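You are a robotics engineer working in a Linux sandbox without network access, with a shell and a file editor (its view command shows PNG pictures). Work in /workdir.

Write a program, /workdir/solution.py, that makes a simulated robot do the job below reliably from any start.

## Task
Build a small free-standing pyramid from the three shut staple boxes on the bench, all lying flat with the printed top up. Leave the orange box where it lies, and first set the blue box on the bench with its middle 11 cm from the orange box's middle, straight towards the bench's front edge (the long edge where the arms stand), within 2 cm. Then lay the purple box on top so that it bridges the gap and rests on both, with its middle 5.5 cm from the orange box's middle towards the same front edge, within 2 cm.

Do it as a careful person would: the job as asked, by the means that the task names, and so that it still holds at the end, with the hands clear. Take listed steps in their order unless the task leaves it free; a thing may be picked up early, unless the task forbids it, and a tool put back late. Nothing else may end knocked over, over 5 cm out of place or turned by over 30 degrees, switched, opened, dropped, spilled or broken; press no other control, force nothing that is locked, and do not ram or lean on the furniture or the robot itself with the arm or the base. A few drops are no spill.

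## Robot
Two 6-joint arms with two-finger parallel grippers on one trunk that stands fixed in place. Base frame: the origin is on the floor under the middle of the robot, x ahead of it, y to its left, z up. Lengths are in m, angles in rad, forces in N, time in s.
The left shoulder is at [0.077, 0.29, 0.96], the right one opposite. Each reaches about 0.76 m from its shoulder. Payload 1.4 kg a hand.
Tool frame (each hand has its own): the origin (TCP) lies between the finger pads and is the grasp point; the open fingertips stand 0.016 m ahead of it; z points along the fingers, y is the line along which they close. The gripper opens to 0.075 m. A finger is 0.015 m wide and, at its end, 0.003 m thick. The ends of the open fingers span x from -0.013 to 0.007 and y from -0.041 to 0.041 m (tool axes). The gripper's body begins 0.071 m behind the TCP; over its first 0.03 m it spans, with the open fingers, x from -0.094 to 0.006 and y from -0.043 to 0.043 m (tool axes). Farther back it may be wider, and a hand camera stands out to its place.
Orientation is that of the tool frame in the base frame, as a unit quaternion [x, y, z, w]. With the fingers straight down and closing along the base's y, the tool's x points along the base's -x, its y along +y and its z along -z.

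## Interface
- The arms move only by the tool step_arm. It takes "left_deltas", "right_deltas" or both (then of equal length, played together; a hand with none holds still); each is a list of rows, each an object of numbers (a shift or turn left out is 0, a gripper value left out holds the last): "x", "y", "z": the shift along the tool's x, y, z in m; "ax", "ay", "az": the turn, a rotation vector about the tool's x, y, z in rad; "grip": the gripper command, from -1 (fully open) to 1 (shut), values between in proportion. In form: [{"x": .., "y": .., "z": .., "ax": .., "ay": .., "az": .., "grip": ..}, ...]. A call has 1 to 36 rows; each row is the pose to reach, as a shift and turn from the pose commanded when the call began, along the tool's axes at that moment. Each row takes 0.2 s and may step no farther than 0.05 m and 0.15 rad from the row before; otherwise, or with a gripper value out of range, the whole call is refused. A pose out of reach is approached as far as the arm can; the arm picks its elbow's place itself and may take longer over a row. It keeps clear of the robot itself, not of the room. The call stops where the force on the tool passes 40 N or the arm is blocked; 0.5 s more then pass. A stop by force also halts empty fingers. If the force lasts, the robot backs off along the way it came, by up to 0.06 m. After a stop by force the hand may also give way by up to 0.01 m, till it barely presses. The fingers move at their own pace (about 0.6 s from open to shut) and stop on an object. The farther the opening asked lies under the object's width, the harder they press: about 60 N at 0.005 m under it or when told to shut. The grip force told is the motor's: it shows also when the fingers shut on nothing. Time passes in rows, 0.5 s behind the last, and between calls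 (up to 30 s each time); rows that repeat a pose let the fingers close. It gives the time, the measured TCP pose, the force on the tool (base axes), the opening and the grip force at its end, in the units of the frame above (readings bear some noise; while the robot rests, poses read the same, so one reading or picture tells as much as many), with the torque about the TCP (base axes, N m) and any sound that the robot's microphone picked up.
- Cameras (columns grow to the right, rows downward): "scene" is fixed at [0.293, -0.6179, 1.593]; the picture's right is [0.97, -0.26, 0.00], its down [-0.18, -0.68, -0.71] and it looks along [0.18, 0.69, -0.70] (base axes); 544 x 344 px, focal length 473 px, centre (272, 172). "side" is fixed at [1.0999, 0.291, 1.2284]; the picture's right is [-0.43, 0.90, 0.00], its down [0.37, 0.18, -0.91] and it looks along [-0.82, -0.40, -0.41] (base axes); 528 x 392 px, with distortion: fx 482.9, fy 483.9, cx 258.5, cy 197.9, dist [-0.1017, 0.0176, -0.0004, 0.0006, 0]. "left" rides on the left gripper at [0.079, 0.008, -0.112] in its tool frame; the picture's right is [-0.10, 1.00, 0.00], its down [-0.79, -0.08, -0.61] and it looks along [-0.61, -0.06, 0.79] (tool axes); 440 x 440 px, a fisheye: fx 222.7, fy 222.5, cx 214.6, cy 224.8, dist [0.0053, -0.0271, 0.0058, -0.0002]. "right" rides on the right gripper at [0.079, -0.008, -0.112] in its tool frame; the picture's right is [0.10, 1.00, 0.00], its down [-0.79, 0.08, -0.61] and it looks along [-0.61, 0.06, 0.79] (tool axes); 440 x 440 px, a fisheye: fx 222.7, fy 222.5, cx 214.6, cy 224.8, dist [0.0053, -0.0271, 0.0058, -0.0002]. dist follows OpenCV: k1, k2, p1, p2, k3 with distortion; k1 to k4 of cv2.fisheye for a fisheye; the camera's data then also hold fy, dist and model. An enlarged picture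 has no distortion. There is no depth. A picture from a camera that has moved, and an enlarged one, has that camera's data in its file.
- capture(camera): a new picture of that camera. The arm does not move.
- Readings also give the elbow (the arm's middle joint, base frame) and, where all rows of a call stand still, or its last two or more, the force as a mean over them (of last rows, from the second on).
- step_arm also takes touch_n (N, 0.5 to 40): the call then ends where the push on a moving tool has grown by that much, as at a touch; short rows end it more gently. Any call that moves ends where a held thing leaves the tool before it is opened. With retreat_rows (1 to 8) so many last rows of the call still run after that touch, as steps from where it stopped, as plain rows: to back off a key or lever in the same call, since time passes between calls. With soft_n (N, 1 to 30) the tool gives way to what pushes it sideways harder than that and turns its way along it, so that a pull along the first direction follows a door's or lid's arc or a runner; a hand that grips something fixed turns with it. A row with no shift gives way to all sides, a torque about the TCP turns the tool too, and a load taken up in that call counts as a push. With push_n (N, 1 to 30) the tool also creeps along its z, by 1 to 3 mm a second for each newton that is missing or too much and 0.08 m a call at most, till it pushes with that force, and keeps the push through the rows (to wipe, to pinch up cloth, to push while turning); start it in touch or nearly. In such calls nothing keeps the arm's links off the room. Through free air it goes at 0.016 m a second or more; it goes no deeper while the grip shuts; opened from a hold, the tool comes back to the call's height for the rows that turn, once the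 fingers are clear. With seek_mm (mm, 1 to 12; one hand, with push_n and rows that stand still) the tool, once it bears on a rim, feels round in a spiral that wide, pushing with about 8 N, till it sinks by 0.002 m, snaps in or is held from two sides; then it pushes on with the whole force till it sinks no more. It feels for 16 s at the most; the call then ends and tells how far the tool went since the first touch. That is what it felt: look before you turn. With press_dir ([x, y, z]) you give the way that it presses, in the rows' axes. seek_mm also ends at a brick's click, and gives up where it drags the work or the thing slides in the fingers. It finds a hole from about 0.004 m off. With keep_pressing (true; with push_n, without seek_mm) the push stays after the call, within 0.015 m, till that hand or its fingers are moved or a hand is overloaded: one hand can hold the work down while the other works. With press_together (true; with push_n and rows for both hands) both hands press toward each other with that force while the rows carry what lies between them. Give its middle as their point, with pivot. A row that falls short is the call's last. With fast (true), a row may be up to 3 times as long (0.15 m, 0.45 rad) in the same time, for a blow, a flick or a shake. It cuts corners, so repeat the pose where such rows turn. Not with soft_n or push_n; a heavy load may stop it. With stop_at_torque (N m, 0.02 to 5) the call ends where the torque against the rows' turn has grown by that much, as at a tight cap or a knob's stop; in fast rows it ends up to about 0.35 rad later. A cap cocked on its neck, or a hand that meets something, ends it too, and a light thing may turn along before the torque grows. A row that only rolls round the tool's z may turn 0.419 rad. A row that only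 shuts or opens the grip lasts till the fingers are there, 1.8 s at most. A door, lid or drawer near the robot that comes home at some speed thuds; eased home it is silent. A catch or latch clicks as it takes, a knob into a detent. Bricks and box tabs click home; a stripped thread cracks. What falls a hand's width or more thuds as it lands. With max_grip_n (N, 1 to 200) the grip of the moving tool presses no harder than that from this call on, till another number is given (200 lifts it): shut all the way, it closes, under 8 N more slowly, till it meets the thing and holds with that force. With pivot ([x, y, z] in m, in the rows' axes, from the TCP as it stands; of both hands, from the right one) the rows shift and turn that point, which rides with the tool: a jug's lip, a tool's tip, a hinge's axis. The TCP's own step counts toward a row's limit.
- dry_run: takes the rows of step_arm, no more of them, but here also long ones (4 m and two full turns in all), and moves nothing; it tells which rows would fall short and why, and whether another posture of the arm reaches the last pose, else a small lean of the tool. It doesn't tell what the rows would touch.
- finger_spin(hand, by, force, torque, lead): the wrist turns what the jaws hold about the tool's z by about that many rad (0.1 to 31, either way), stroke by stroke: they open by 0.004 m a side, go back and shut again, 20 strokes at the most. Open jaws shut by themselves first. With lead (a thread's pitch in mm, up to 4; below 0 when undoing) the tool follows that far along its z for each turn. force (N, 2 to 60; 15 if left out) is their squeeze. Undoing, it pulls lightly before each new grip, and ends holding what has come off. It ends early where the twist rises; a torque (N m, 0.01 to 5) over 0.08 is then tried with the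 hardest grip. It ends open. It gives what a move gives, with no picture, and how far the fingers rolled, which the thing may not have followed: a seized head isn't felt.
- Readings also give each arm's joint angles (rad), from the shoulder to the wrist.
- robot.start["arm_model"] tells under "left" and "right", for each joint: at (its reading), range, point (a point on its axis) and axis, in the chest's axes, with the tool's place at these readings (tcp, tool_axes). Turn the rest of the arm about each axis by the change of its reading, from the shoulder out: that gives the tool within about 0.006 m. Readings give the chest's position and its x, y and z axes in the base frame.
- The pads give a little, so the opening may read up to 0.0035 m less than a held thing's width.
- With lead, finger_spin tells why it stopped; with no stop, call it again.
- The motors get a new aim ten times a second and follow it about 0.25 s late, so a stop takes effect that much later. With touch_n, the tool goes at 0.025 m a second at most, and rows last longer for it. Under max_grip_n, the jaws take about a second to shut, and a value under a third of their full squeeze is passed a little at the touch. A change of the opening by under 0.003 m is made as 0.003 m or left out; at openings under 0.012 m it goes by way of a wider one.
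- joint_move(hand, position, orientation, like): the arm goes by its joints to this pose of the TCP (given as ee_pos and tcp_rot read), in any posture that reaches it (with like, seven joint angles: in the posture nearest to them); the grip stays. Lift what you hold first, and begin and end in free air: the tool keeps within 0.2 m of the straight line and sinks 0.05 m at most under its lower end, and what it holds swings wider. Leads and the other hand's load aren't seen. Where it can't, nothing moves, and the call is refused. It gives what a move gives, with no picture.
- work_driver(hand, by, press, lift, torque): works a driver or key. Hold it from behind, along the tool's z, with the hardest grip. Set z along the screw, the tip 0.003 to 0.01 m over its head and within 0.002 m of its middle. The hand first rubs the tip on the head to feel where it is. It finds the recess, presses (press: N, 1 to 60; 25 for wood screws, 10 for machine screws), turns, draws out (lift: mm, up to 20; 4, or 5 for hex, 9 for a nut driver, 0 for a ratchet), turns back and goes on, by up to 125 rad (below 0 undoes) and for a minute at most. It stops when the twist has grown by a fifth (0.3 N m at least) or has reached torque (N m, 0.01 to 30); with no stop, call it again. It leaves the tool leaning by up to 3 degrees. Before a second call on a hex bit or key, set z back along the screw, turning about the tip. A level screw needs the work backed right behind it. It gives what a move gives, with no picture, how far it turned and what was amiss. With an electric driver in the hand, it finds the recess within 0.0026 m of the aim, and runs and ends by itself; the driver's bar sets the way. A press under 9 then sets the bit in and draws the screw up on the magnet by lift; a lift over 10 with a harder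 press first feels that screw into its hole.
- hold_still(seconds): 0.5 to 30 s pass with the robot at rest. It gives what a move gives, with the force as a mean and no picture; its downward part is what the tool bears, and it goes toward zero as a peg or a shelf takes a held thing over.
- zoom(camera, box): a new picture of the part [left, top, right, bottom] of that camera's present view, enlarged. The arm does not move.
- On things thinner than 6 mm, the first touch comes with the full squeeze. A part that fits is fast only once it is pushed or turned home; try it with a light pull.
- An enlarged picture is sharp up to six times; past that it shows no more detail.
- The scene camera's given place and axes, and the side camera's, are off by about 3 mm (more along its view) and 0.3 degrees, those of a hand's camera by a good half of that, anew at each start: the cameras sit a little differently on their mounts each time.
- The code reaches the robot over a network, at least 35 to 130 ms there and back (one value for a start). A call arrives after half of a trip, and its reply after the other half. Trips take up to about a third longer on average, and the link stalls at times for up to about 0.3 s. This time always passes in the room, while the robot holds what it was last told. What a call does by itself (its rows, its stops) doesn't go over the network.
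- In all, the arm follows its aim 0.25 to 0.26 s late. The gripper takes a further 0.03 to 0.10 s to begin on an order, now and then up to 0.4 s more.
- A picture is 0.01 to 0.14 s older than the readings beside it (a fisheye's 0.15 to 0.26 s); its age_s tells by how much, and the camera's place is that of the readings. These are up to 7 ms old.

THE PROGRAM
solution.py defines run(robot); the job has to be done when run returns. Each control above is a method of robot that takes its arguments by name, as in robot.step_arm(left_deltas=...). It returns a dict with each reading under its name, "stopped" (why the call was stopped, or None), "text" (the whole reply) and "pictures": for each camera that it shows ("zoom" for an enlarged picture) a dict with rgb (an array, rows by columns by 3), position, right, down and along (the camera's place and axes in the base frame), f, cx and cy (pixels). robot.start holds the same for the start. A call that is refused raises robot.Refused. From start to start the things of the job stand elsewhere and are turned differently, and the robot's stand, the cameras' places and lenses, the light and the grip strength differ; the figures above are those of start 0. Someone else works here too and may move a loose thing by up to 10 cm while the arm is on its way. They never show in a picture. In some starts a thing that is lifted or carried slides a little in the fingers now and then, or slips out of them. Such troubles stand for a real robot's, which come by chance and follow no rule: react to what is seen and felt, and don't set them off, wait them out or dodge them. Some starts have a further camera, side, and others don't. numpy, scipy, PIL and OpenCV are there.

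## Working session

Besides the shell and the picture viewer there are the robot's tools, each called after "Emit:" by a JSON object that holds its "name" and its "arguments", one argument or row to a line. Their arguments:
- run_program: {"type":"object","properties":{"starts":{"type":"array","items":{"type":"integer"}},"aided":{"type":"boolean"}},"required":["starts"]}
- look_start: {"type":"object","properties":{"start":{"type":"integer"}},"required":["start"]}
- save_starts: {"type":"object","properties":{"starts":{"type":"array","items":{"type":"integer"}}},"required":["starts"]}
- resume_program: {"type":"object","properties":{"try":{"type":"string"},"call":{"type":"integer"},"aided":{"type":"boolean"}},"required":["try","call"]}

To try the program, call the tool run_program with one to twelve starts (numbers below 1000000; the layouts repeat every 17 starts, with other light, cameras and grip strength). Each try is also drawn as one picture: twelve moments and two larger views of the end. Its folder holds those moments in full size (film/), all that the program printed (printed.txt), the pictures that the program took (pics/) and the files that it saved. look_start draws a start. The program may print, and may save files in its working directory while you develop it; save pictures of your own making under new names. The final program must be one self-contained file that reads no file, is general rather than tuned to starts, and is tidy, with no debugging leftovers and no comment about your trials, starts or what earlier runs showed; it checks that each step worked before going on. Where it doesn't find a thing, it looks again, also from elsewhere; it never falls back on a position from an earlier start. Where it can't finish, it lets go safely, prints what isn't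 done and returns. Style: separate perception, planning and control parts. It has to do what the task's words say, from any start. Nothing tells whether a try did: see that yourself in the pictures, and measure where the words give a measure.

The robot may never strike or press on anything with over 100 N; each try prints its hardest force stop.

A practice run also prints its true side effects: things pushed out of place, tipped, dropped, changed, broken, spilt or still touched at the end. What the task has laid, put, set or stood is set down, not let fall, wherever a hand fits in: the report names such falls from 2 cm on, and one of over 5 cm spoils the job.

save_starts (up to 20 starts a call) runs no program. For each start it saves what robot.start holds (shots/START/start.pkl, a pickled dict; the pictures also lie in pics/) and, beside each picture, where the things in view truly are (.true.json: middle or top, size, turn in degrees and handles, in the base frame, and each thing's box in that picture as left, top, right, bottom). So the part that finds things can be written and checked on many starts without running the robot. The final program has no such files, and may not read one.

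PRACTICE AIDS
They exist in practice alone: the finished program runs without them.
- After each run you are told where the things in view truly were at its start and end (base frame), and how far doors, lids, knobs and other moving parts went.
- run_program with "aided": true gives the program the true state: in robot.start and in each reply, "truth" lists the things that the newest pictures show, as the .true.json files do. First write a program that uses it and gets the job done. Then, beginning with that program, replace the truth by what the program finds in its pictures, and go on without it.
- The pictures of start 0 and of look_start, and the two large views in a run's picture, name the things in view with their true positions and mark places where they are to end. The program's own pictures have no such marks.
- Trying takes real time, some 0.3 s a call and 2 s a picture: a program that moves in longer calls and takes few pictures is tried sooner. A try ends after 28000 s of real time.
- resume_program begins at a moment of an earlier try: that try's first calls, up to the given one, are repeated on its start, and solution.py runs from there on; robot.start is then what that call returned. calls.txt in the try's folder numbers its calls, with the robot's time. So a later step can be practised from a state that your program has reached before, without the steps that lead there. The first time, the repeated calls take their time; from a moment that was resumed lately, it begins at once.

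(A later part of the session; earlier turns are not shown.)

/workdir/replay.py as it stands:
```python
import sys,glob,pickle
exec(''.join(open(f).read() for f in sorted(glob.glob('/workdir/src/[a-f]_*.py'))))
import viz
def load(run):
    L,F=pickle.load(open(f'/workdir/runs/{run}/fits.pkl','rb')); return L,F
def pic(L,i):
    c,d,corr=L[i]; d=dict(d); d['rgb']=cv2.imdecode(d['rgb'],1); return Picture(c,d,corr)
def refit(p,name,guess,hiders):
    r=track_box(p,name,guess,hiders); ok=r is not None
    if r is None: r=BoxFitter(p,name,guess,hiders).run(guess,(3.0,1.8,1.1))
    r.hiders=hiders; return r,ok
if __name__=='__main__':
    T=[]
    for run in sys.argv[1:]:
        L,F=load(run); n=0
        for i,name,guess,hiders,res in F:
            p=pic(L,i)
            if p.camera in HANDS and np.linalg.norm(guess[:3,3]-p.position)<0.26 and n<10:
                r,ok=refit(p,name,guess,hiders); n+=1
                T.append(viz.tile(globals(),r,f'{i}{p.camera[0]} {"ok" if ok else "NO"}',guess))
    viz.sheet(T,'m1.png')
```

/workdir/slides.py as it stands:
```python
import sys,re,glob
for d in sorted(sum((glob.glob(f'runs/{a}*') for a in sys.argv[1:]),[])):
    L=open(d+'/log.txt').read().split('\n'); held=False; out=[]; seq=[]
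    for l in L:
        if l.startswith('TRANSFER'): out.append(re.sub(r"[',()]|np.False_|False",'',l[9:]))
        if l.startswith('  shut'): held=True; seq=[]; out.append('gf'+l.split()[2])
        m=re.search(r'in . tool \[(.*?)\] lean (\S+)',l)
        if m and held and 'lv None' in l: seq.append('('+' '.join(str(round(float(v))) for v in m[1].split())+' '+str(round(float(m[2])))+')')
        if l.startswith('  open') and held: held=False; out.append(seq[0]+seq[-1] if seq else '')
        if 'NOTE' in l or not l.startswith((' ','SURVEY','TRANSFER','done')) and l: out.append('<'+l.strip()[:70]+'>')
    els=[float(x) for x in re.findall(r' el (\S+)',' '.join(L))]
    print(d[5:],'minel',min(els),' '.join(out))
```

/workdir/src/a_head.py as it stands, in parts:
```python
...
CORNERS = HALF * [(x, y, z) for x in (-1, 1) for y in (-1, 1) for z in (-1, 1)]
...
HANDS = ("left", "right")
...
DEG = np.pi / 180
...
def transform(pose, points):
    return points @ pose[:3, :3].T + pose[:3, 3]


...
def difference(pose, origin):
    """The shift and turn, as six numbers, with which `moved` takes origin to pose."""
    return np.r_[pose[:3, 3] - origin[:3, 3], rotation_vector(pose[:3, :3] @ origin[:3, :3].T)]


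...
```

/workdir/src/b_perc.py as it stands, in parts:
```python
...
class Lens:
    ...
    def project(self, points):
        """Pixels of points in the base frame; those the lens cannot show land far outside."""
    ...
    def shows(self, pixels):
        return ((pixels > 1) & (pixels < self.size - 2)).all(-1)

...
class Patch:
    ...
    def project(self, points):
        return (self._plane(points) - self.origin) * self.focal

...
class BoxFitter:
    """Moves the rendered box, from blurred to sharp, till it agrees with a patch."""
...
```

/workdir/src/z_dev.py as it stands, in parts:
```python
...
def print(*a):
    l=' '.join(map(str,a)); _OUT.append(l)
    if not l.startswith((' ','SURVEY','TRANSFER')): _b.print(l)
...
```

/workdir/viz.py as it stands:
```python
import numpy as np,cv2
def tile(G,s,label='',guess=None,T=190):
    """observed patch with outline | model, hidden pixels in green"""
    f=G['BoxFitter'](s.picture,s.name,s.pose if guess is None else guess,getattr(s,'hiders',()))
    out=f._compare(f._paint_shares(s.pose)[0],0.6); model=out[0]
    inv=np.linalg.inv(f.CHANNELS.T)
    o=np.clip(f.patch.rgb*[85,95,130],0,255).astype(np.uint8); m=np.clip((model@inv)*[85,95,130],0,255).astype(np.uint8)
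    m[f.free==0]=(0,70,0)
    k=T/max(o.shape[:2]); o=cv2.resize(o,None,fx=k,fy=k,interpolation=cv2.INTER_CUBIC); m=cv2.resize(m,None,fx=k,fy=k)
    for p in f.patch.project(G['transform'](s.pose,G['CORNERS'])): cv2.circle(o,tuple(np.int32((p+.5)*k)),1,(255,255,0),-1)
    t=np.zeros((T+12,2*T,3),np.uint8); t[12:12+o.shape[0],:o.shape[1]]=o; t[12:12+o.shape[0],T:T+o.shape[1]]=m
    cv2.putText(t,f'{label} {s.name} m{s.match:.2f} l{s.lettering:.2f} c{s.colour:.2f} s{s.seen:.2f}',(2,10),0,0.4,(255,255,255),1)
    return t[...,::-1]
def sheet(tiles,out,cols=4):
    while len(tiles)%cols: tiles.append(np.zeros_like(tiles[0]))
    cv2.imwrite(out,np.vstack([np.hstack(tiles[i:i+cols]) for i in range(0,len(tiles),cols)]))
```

```bash
cd /workdir && sed -i 's/in . tool \\\[(.\*?)\\\] lean/in . tool \\[(.*?)\\].{0,4} lean/' slides.py && grep -n "in . tool" slides.py; python slides.py 010; grep -h "lv None" runs/010_*/log.txt | awk '{print $1,$4,$5,$6}' | sed 's/.*\]\[//' | awk '{printf "%s,%s ", $1,$2} END{print ""}'
```

```text
7:        m=re.search(r'in . tool \[(.*?)\].{0,4} lean (\S+)',l)
010_start21 minel 0.99 blue right lean 0 [0.0 0.0 7.0]   gf9.9 (-2 -1 8 -1)(-2 -1 8 -1) purple right lean 15 [0.0 0.0 7.0]   gf7.0 (2 0 6 16)(2 0 5 15)
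010_start22 minel 0.87 blue right lean 5 [0.0 0.0 7.0]   gf10.2 (-2 1 5 4)(-2 1 4 4) purple left lean 10 [0.0 0.0 7.0]   gf10.3 (0 3 9 6)(-2 7 9 8)
010_start23 minel 0.81 blue right lean 0 [0.0 0.0 7.0]   gf10.7 (-2 -1 10 -2)(-1 -2 15 -8) purple right lean 0 [0.0 0.0 7.0]   gf9.9 (-3 1 8 1)(-2 -2 8 2)
010_start24 minel 0.82 blue right lean 5 [0.0 0.0 7.0]   gf10.5 (-1 0 12 1)(-1 0 12 -1) purple left lean 40 [0.0 0.0 7.0]   gf10.5 (0 -2 11 40)(1 -2 9 38)
010_start25 minel 1.0 blue left lean 5 [0.0 0.0 7.0]   gf10.8 (-1 -1 10 0)(-2 -2 11 -1) purple left lean 5 [0.0 0.0 7.0]   gf7.3 (-2 0 3 4)(-3 -1 7 6)
010_start26 minel 1.07 blue right lean 40 [0.0 0.0 7.0]   gf10.6 (-1 1 11 40)(0 0 8 38) purple left lean 15 [0.0 0.0 7.0]   gf10.4 (-1 -2 7 15)(0 -1 7 15)
010_start27 minel 1.12 blue right lean 45 [0.0 0.0 7.0]   gf10.6 (-3 0 6 45)(-4 -1 6 45) purple left lean 40 [0.0 0.0 7.0]   gf11.1 (2 0 9 42)(2 0 10 42)
010_start28 minel 1.14 blue right lean 35 [0.0 0.0 7.0]   gf6.0 (0 2 8 35)(0 1 8 35) purple left lean 45 [-10.0 0.0 7.0]   gf11.6 (-8 2 7 46)(-9 2 8 46)
010_start29 minel 1.16 blue right lean 30 [0.0 0.0 7.0]   gf5.6 (1 0 7 30)(1 0 6 32) purple left lean 40 [0.0 0.0 7.0]   gf10.3 (2 1 5 41)(3 1 6 41)
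010_start30 minel 0.97 blue right lean 50 [0.0 0.0 7.0]   gf9.8 (-3 -1 5 50)(-3 -1 5 50) purple left lean 20 [0.0 0.0 7.0]   gf9.6 (3 2 9 18)(4 2 8 18)
010_start34 minel 1.08 blue right lean 50 [0.0 0.0 7.0]   gf6.6 (-1 -1 5 50)(-1 -1 4 51) purple left lean 50 [-10.0 0.0 7.0]   gf10.9 (-11 0 7 51)(-13 0 8 52)
010_start36 minel 0.83 blue right lean 45 [0.0 0.0 7.0]   gf10.9 (-3 0 9 45)(-3 0 9 45) purple left lean 50 [-20.0 0.0 7.0]   gf10.9 (-22 1 4 50)(-23 1 5 51)
-1.5,-0.0 -1.0,-0.2 0.3,0.5 1.9,-0.4 0.8,0.4 -0.1,0.1 0.0,0.5 2.0,-0.3 0.7,0.1 0.9,-0.2 1.2,0.2 -1.1,-4.2 0.5,-0.3 -0.4,-0.5 -2.4,-2.1 0.1,-4.1 -0.7,-0.9 0.9,1.1 1.2,-0.0 0.7,1.3 -0.5,-0.4 -2.3,-3.4 -1.5,-2.5 0.8,1.9 1.3,0.7 -0.4,0.3 -0.8,-1.3 0.6,0.7 0.5,-3.6 0.4,-0.7 -0.3,-0.4 0.2,-0.0 0.5,0.5 0.8,-4.7 0.5,0.1 0.1,0.2 0.1,0.1 -1.3,-0.0 -0.7,0.5 -0.2,0.1 -0.9,-0.2 -1.1,-4.5 -0.2,-0.4 -0.4,-0.0 0.1,1.2 1.7,-0.7 0.4,-0.9 0.5,0.1 -0.2,-0.0 -0.3,0.1 0.4,0.4 0.1,-0.2 -1.0,0.7 -0.2,0.7 0.1,-0.2 0.2,-0.2 -0.2,0.1 -1.9,1.7 -0.3,-0.9 0.2,-0.0 0.3,-0.1 0.1,-0.5 0.1,0.4 0.2,-0.0 -0.4,-0.5 1.3,1.3 0.2,0.3 -0.0,0.4 0.4,-0.4 0.3,-0.0 0.6,0.4 -0.2,-0.0 -1.3,0.7 0.2,-0.1 0.6,-0.6 0.8,0.2 0.6,-3.6 0.8,-0.5 -0.1,-0.4 -0.9,-0.4 -0.4,0.2 0.7,0.1 0.1,-0.1 0.2,0.2 -0.3,-0.5 -0.3,1.3 0.7,0.1 0.7,0.4 -1.2,-2.1 -2.4,-1.5 -0.7,0.1 0.3,0.1 -0.1,-0.1 -0.0,0.1 -0.5,-0.2 1.5,1.1 0.0,0.4 0.0,0.6 0.5,0.4 -0.6,-0.4 
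```

```bash
cd /workdir && export OMP_NUM_THREADS=1 OPENBLAS_NUM_THREADS=1; awk '/shut/{f=1} /open/{f=0} f' runs/010_start23/log.txt | cut -c1-190 | head -42; echo; awk '/shut/{n++;f=1} /open/{f=0} f&&n==2' runs/010_start22/log.txt | cut -c1-190; cat > t_close.py <<'E'
import sys
from replay import *
import replay
T=[]
for run in sys.argv[1:]:
    L,F=load(run); n=0
    for i,name,guess,hiders,res in F:
        p=pic(L,i)
        if p.camera in HANDS and np.linalg.norm(guess[:3,3]-p.position)<0.155:
            r,ok=refit(p,name,guess,hiders); n+=1
            T.append(viz.tile(vars(replay),r,f'{i}{p.camera[0]} {"ok" if ok else "NO"}',guess,T=170))
viz.sheet(T,'m1.png',4)
E
python t_close.py 010_start23 010_start22
```

```text
  shut 0.0625 10.7 [-1.4, 0.2, 1.2]
  t25.2 r move->[297 -354 822] err [-5.5 0.9 -5.6][0.3 1.3 -0.1] F[-0.3, 0.8, -2.3] el 2.25 op 0.0625 gf 10.4  
  t28.8 r move->[381 -150 822] err [1.3 -1.7 14.5][0.0 -1.2 0.1] F[-4.3, -2.9, 0.2] el 1.70 op 0.0614 gf 7.6  
  t29.8 r move->[381 -150 822] err [0.3 -1.6 -0.5][-0.4 0.3 0.2] F[-2.0, -2.1, 0.5] el 1.70 op 0.0614 gf 7.4  
  LOOK ri:b(0.86,0.77,1.0) ri:o(0.90,0.71,0.3) le:b(0.83,0.85,0.5) le:o(0.94,0.90,0.7) sc:o(0.95,0.88,0.5) sc:b(0.91,0.55,0.3) si:b(0.88,0.89,0.7) si:o(0.92,0.92,0.8)
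      blue [383.7 -154.6 813.5][-2.4 -2.1 -1.5] lv None in r tool [-2.0 -1.2 9.6][- lean -2.4
      orange [503.8 -148.7 797.9][-0.0 0.3 -0.2] lv 0
      E l[2.6 -5.8 15.6][-3.4 -2.1 -1.2] r[-2.8 -7.0 4.9][-3.9 1.8 -1.9]
  t32.8 r move->[392 -150 816] err [0.3 3.3 0.6][-0.1 -0.6 0.2] F[-4.7, -2.0, 0.5] el 1.62 op 0.0614 gf 7.0  
  LOOK ri:b(0.86,0.78,1.0) ri:o(0.86,0.66,0.3) le:b(0.85,0.84,0.5) le:o(0.96,0.88,0.4) sc:o(0.95,0.86,0.6) si:b(0.86,0.88,0.7) si:o(0.91,0.91,0.8)
      blue [395.0 -141.7 802.6][0.1 -4.1 0.5] lv None in r tool [-1.1 -1.6 14.6][- lean -8.4
      orange [504.0 -147.8 797.9][-0.0 0.2 -0.3] lv 0
      E l[2.5 -8.3 13.2][-3.3 -2.5 -1.2] r[-1.6 -3.9 5.6][-3.1 4.2 -1.2]
  t35.8 r move->[393 -149 821] err [1.6 0.1 0.4][-0.1 -0.1 -0.2] F[-3.9, -0.3, 0.2] el 1.53 op 0.0614 gf 7.2  
  LOOK ri:b(0.85,0.78,1.0) ri:o(0.90,0.68,0.3) le:b(0.88,0.87,0.5) le:o(0.96,0.88,0.4) sc:o(0.95,0.86,0.6) si:b(0.84,0.84,0.7) si:o(0.90,0.90,0.8)
      blue [394.8 -149.5 807.3][-0.7 -0.9 -0.4] lv None in r tool [-0.9 -1.5 14.9][ lean -8.6
      orange [504.0 -148.8 797.8][0.0 0.2 0.0] lv 0
      E l[5.4 -3.8 19.5][-3.3 -1.6 -1.6] r[-2.1 -5.2 6.9][-3.8 3.7 -1.0]
  t38.7 r move->[393 -150 811] err [-1.2 -0.5 1.6][0.1 0.6 0.3] F[-5.3, -2.0, 1.8] el 1.52 op 0.0614 gf 7.4 touch 
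  LOOK ri:b(0.86,0.78,1.0) ri:o(0.96,0.51,0.3) le:b(0.89,0.89,0.6) le:o(0.95,0.87,0.4) sc:o(0.94,0.85,0.5) si:b(0.83,0.82,0.7) si:o(0.90,0.91,0.7)
      blue [393.9 -146.5 797.8][0.9 1.1 0.1] lv None in r tool [-0.8 -1.7 15.0][- lean -8.4
      orange [505.1 -147.0 797.9][-0.0 0.1 -0.4] lv 0
      E l[-0.6 -11.0 11.1][-3.1 -3.0 -0.6] r[-0.5 -3.0 6.9][-2.3 4.0 -1.3]
  shut 0.0627 9.9 [-2.6, -5.5, 0.1]
  t66.0 r move->[295 72 820] err [-2.4 -4.3 -11.9][-1.2 0.8 0.0] F[1.7, 1.3, -2.2] el 1.23 op 0.0627 gf 9.9  
  t67.2 r move->[295 72 820] err [0.2 -0.7 0.9][0.1 -0.1 -0.1] F[0.5, 2.3, -1.4] el 1.23 op 0.0627 gf 10.4  
  t70.4 r move->[389 -69 820] err [0.2 2.5 -6.7][0.2 -0.0 0.1] F[0.6, 0.4, -0.4] el 1.41 op 0.0627 gf 11.0  
  t71.3 r move->[389 -69 820] err [0.9 1.3 -1.9][0.3 -0.3 -0.0] F[4.2, 3.7, -1.1] el 1.41 op 0.0627 gf 10.3  
  t72.5 r move->[389 -69 844] err [-1.8 -2.8 -1.4][-0.3 0.6 -0.0] F[2.1, 1.3, -1.4] el 1.37 op 0.0627 gf 10.7  
  t74.7 r move->[446 -153 844] err [2.5 0.2 4.6][0.3 -1.3 0.2] F[-6.1, -1.0, -0.5] el 1.25 op 0.0627 gf 10.1  
  LOOK ri:b(0.93,0.84,0.6) le:p(0.88,0.80,0.4) le:b(0.84,0.88,0.7) le:o(0.88,0.86,0.7) sc:p(0.90,0.55,0.3) sc:o(0.94,0.86,0.4) si:b(0.84,0.85,0.9) si:o(0.86,0.88,0.7)
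      blue [392.2 -148.7 797.8][-0.1 -0.0 1.6] lv 0
      orange [504.5 -148.1 798.0][-0.1 0.2 -0.3] lv 0
      purple [447.7 -148.8 850.1][1.2 -0.0 -1.1] lv None in r tool [-2.7 0.8 8.3][- lean 0.9
      E l[-1.5 0.3 12.0][-0.3 -4.1 0.2] r[-3.1 -2.7 6.6][-1.7 -0.0 -0.1]
  t78.3 r move->[447 -147 844] err [-0.7 0.1 0.9][0.5 0.4 -0.5] F[-4.6, -1.4, 0.2] el 1.25 op 0.0627 gf 10.2  
  LOOK ri:b(0.92,0.83,0.6) le:p(0.87,0.83,0.4) le:b(0.84,0.88,0.6) le:o(0.89,0.86,0.5) sc:p(0.95,0.55,0.3) sc:o(0.91,0.80,0.3) si:p(0.80,0.81,0.7) si:b(0.85,0.83,0.8) si:o(0.83,0.86,0.6)
      blue [393.6 -149.0 797.9][-0.1 -0.1 1.6] lv 0
      orange [506.1 -148.3 798.0][-0.0 0.2 -0.3] lv 0
      purple [450.6 -149.2 837.2][0.7 1.3 -0.8] lv None in r tool [-2.9 -0.8 9.0][ lean 2.4
      E l[-0.6 1.1 11.7][-0.4 -4.1 0.3] r[-1.2 -5.4 7.8][-0.6 -0.6 -0.5]
  t82.2 r move->[448 -149 835] err [3.2 1.2 1.5][0.0 -0.2 0.1] F[0.4, 0.3, 2.9] el 1.28 op 0.0627 gf 11.1 touch 

  shut 0.0627 10.3 [-0.8, -0.8, 0.9]
  t78.6 l move->[301 194 820] err [-3.5 1.5 -4.0][0.5 0.9 -0.1] F[1.0, 0.0, -1.5] el 2.33 op 0.0629 gf 7.2  
  t80.7 l move->[349 119 820] err [2.9 1.5 5.6][-0.7 -0.8 -0.3] F[-2.8, 2.1, -0.1] el 1.98 op 0.0629 gf 8.1  
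  t81.7 l move->[349 119 820] err [0.5 -1.0 0.6][0.2 -0.1 0.3] F[-3.2, 1.9, 1.2] el 1.97 op 0.0629 gf 8.2  
  t82.8 l move->[349 119 844] err [-3.8 2.0 -6.9][0.9 1.0 0.4] F[1.8, -0.1, -3.0] el 1.94 op 0.0629 gf 7.6  
  t83.9 l move->[349 119 844] err [-0.4 -0.1 1.0][0.0 0.1 0.1] F[-0.9, 0.4, -1.1] el 1.93 op 0.0629 gf 7.5  
  t86.1 l move->[406 34 844] err [2.6 -2.3 11.0][-0.8 -0.8 -0.7] F[-6.7, 5.4, -1.4] el 1.40 op 0.0629 gf 7.8  
  t87.1 l move->[406 34 844] err [1.7 -1.4 1.0][-0.4 -0.1 0.1] F[-3.7, 4.2, 0.3] el 1.41 op 0.0629 gf 7.7  
  LOOK le:p(0.87,0.75,1.0) le:b(0.93,0.85,0.7) ri:p(0.88,0.90,0.5) ri:b(0.89,0.92,0.7) ri:o(0.88,0.88,0.6) si:p(0.85,0.73,0.6) si:o(0.86,0.87,0.8) si:b(0.87,0.88,0.7)
      blue [349.2 31.0 798.0][-0.0 -0.1 0.5] lv 0
      orange [458.8 33.5 797.8][0.1 0.2 0.4] lv 0
      purple [410.9 37.0 834.8][-1.1 -4.2 -0.2] lv None in l tool [-0.3 2.8 9.3][- lean 6.4
      E l[1.1 8.3 1.4][0.9 0.5 0.0] r[3.7 -1.0 7.6][-1.1 -2.4 0.6]
  t90.8 l move->[403 36 845] err [-0.1 2.5 -0.3][0.5 -0.4 -0.2] F[-5.3, 2.9, -1.1] el 1.32 op 0.0629 gf 7.9  
  LOOK le:p(0.84,0.75,1.0) le:b(0.91,0.84,0.6) ri:p(0.89,0.90,0.5) ri:b(0.88,0.93,0.7) ri:o(0.88,0.89,0.6) sc:p(0.83,0.71,0.5) sc:o(0.87,0.82,0.4) si:p(0.86,0.74,0.5) si:o(0.87,0.87,0.8) si:
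      blue [351.3 33.2 798.1][0.0 -0.1 0.6] lv 0
      orange [461.0 36.1 797.7][0.1 0.3 0.2] lv 0
      purple [406.5 38.7 835.6][0.5 -0.3 0.4] lv None in l tool [-0.9 2.6 9.2][- lean 6.3
      E l[3.3 10.9 1.4][0.9 0.6 0.2] r[4.9 1.1 7.8][-1.1 -2.5 0.4]
  t94.0 l move->[405 39 834] err [1.7 -1.4 2.6][-0.2 -0.4 0.3] F[-4.5, 4.7, -0.7] el 1.33 op 0.0629 gf 7.8 touch 
  LOOK le:b(0.92,0.84,0.6) ri:p(0.88,0.90,0.6) ri:b(0.89,0.93,0.6) ri:o(0.91,0.88,0.5) sc:o(0.90,0.83,0.4) si:p(0.82,0.78,0.5) si:o(0.91,0.90,0.7) si:b(0.89,0.91,0.6)
      blue [350.9 33.6 798.0][0.0 -0.1 0.7] lv 0
      orange [460.8 36.3 797.8][0.0 0.2 0.3] lv 0
      purple [407.9 31.6 829.6][-0.4 -0.5 -0.4] lv None in l tool [-1.6 7.3 8.9][- lean 7.9
      E l[2.8 12.8 3.0][-0.1 -1.1 0.7] r[4.2 0.7 7.9][-1.1 -2.6 0.4]
```

View /workdir/m1.png

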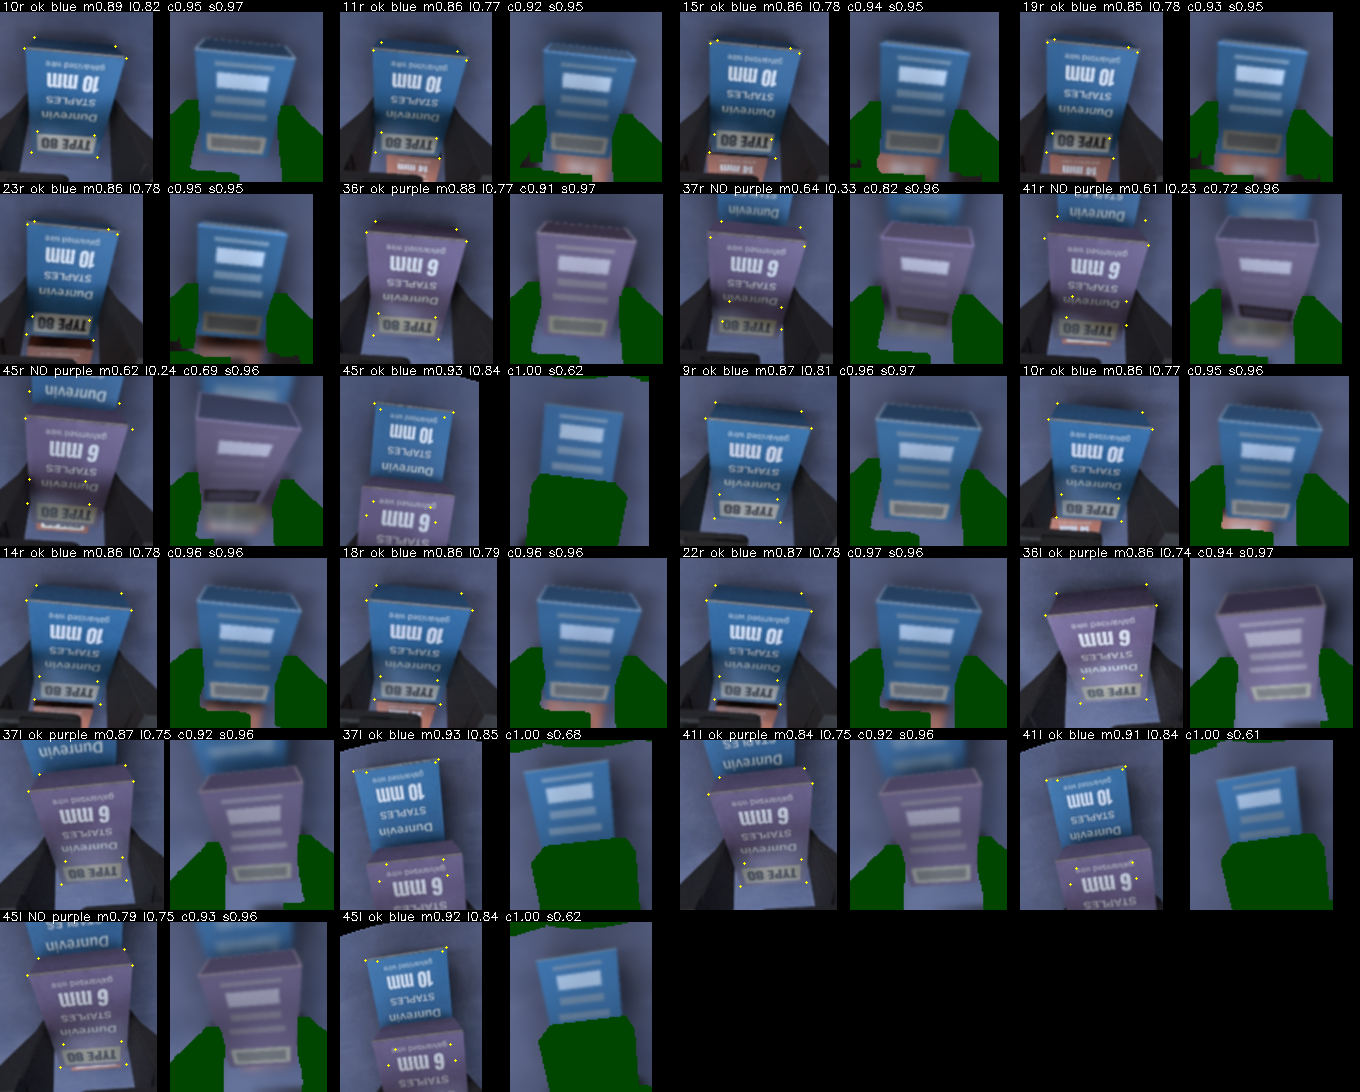

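```bash
cd /workdir && export OMP_NUM_THREADS=1 OPENBLAS_NUM_THREADS=1; nproc; cat > t_rej.py <<'E'
import sys
from replay import *
import replay
def work(run):
    L,F=load(run); out=[]; T=[]; n=0
    for i,name,guess,hiders,res in F:
        n+=1
        if res is not None: continue
        p=pic(L,i)
        if p.shows(p.project(transform(guess, CORNERS))).sum() < 4: continue
        rs=[BoxFitter(p,name,guess,hiders).run(guess,s) for s in ((3,1.8,1.1),(1.5,1.1))]
        if max(r.seen for r in rs)<0.25: continue
        out.append(f'{run[9:]} {i}{p.camera[:2]} {name[0]} d{np.linalg.norm(guess[:3,3]-p.position):.2f} '+' | '.join(f'm{r.match:.2f} l{r.lettering:.2f} c{r.colour:.2f} s{r.seen:.2f} {np.linalg.norm(difference(r.pose,guess)[:3])*1000:3.0f}mm {np.linalg.norm(difference(r.pose,guess)[3:])/DEG:2.0f}d' for r in rs))
        r=rs[1]; r.hiders=hiders; T.append(viz.tile(vars(replay),r,f'{run[9:]} {i}{p.camera[:2]}',guess,T=130))
    return out,T,n
if __name__=='__main__':
    from multiprocessing import Pool
    runs=[d[5:] for a in sys.argv[1:] for d in sorted(glob.glob(f'runs/{a}*'))]
    R=Pool(2).map(work,runs)
    print('\n'.join(l for o,_,_ in R for l in o)); print(sum(n for *_,n in R),'fits')
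    viz.sheet([t for _,T,_ in R for t in T][:60],'m1.png',5)
E
python t_rej.py 010
```

```text
1
21 54sc b d0.77 m0.73 l0.60 c0.69 s0.27  17mm  6d | m0.83 l0.84 c0.73 s0.29  21mm  2d
22 39sc p d0.73 m0.79 l0.67 c0.89 s0.58   7mm  5d | m0.78 l0.65 c0.89 s0.58   7mm  6d
22 39sc o d0.73 m0.79 l0.68 c0.79 s0.43  12mm  7d | m0.79 l0.67 c0.79 s0.43  13mm  7d
22 45le p d0.14 m0.79 l0.75 c0.93 s0.96   1mm  0d | m0.79 l0.75 c0.92 s0.96   1mm  0d
22 47sc p d0.73 m0.77 l0.70 c0.90 s0.49   7mm  3d | m0.78 l0.70 c0.90 s0.48   8mm  2d
23 37ri p d0.14 m0.64 l0.33 c0.82 s0.96  13mm 12d | m0.77 l0.61 c0.90 s0.96   4mm  2d
23 40si p d0.87 m0.77 l0.81 c0.97 s0.68   7mm  4d | m0.77 l0.82 c0.97 s0.68   7mm  4d
23 41ri p d0.15 m0.61 l0.23 c0.72 s0.96  11mm 18d | m0.75 l0.47 c0.87 s0.96   5mm  6d
23 45ri p d0.15 m0.62 l0.24 c0.69 s0.96   8mm 16d | m0.78 l0.56 c0.89 s0.97   2mm  0d
23 48si p d0.88 m0.78 l0.86 c0.96 s0.70   4mm  2d | m0.78 l0.86 c0.96 s0.70   4mm  2d
24 2le o d0.50 m0.84 l0.44 c0.99 s0.33  12mm  6d | m0.84 l0.44 c0.99 s0.33  12mm  6d
24 3si b d0.84 m0.99 l0.87 c0.60 s0.89   8mm  1d | m0.99 l0.88 c0.59 s0.89   9mm  1d
24 7si b d0.85 m0.98 l0.87 c0.56 s0.90   2mm  1d | m0.98 l0.87 c0.56 s0.90   2mm  1d
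24 11ri o d0.25 m0.77 l0.43 c0.89 s0.35  28mm 10d | m0.77 l0.29 c0.81 s0.36  41mm  4d
24 23ri o d0.23 m0.95 l0.40 c0.89 s0.25   3mm  3d | m0.95 l0.40 c0.89 s0.25   3mm  3d
24 35ri o d0.23 m0.94 l0.33 c0.86 s0.26   1mm  3d | m0.94 l0.32 c0.86 s0.26   1mm  3d
25 2le p d0.35 m0.64 l0.15 c0.74 s0.69  17mm  4d | m0.65 l0.10 c0.71 s0.70   9mm  6d
25 15le b d0.15 m0.74 l0.58 c0.90 s0.97   9mm  9d | m0.85 l0.80 c0.94 s0.96   1mm  1d
25 19le b d0.15 m0.78 l0.69 c0.92 s0.96  11mm  6d | m0.84 l0.78 c0.94 s0.96   3mm  2d
25 37le p d0.14 m0.73 l0.42 c0.89 s0.96   5mm  5d | m0.78 l0.71 c0.91 s0.96   4mm  1d
25 41le p d0.14 m0.75 l0.44 c0.89 s0.96   6mm  5d | m0.75 l0.46 c0.90 s0.96   6mm  5d
25 45le p d0.14 m0.72 l0.43 c0.88 s0.97   6mm  6d | m0.79 l0.72 c0.91 s0.96   7mm  2d
25 49le p d0.14 m0.75 l0.44 c0.84 s0.95   7mm 13d | m0.75 l0.46 c0.87 s0.96   4mm  7d
25 52si p d0.84 m0.72 l0.62 c0.92 s0.90  23mm  4d | m0.78 l0.73 c0.96 s0.90  22mm  2d
26 5le p d0.36 m0.91 l-0.09 c0.25 s0.94  67mm  4d | m0.92 l-0.08 c0.26 s0.94  67mm  3d
27 20le b d0.52 m0.89 l0.43 c0.83 s0.41  24mm  1d | m0.91 l0.66 c0.91 s0.39  13mm  3d
28 20sc b d0.96 m0.87 l0.84 c0.57 s0.58  62mm 13d | m0.91 l0.89 c0.98 s0.45  12mm  2d
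28 24sc b d0.96 m0.88 l0.85 c0.60 s0.57  59mm 12d | m0.90 l0.89 c0.96 s0.46   8mm  2d
28 38le o d0.43 m0.87 l0.36 c0.94 s0.37   8mm  1d | m0.87 l0.36 c0.94 s0.37   8mm  1d
28 50ri p d0.53 m0.80 l0.78 c0.96 s0.50   2mm  1d | m0.79 l0.78 c0.96 s0.50   2mm  1d
29 19le b d0.52 m0.84 l0.26 c0.74 s0.40  38mm  3d | m0.91 l0.89 c0.97 s0.36   3mm  1d
29 23le b d0.52 m0.84 l0.31 c0.76 s0.39  35mm  3d | m0.91 l0.88 c0.95 s0.36   7mm  2d
29 47sc p d0.74 m0.80 l0.82 c0.91 s0.55  15mm  3d | m0.80 l0.82 c0.91 s0.55  16mm  3d
30 24le b d0.51 m0.80 l0.01 c0.77 s0.36  31mm  5d | m0.92 l0.78 c0.95 s0.34   7mm  2d
34 20le b d0.50 m0.88 l0.38 c0.80 s0.38  23mm  1d | m0.89 l0.43 c0.81 s0.38  20mm  0d
34 28le b d0.51 m0.80 l0.02 c0.78 s0.38  30mm  6d | m0.91 l0.76 c0.93 s0.35   7mm  3d
34 46le b d0.11 m0.74 l0.35 c0.91 s0.97   5mm 10d | m0.77 l0.42 c0.92 s0.96   5mm  6d
34 47ri p d0.53 m0.79 l0.84 c0.96 s0.53   3mm  2d | m0.80 l0.85 c0.96 s0.53   3mm  2d
34 50le b d0.11 m0.74 l0.24 c0.88 s0.97   9mm 16d | m0.83 l0.60 c0.97 s0.91   3mm  5d
34 54le b d0.11 m0.79 l0.53 c0.96 s0.94   6mm  4d | m0.79 l0.53 c0.97 s0.94   6mm  4d
34 57si o d0.98 m0.78 l0.53 c0.98 s0.71   6mm  8d | m0.83 l0.79 c0.99 s0.79   7mm  1d
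34 59ri p d0.53 m0.79 l0.82 c0.90 s0.54   4mm  3d | m0.79 l0.81 c0.90 s0.54   4mm  3d
34 61si p d1.02 m0.74 l0.73 c0.89 s0.91  26mm  1d | m0.74 l0.74 c0.90 s0.91  21mm  1d
36 19le b d0.50 m0.91 l0.36 c0.81 s0.39  24mm  1d | m0.91 l0.37 c0.81 s0.39  24mm  1d
36 40si b d0.69 m0.68 l0.74 c0.83 s0.32  19mm  3d | m0.68 l0.75 c0.85 s0.31  14mm  2d
36 44si b d0.69 m0.73 l0.76 c0.88 s0.33  21mm  2d | m0.74 l0.76 c0.89 s0.33  18mm  2d
36 45le b d0.11 m0.74 l0.28 c0.93 s0.98   8mm 12d | m0.79 l0.44 c0.96 s0.95   4mm  6d
36 57le b d0.11 m0.75 l0.36 c0.94 s0.97   7mm 10d | m0.80 l0.44 c0.96 s0.96   5mm  6d
1775 fits
```

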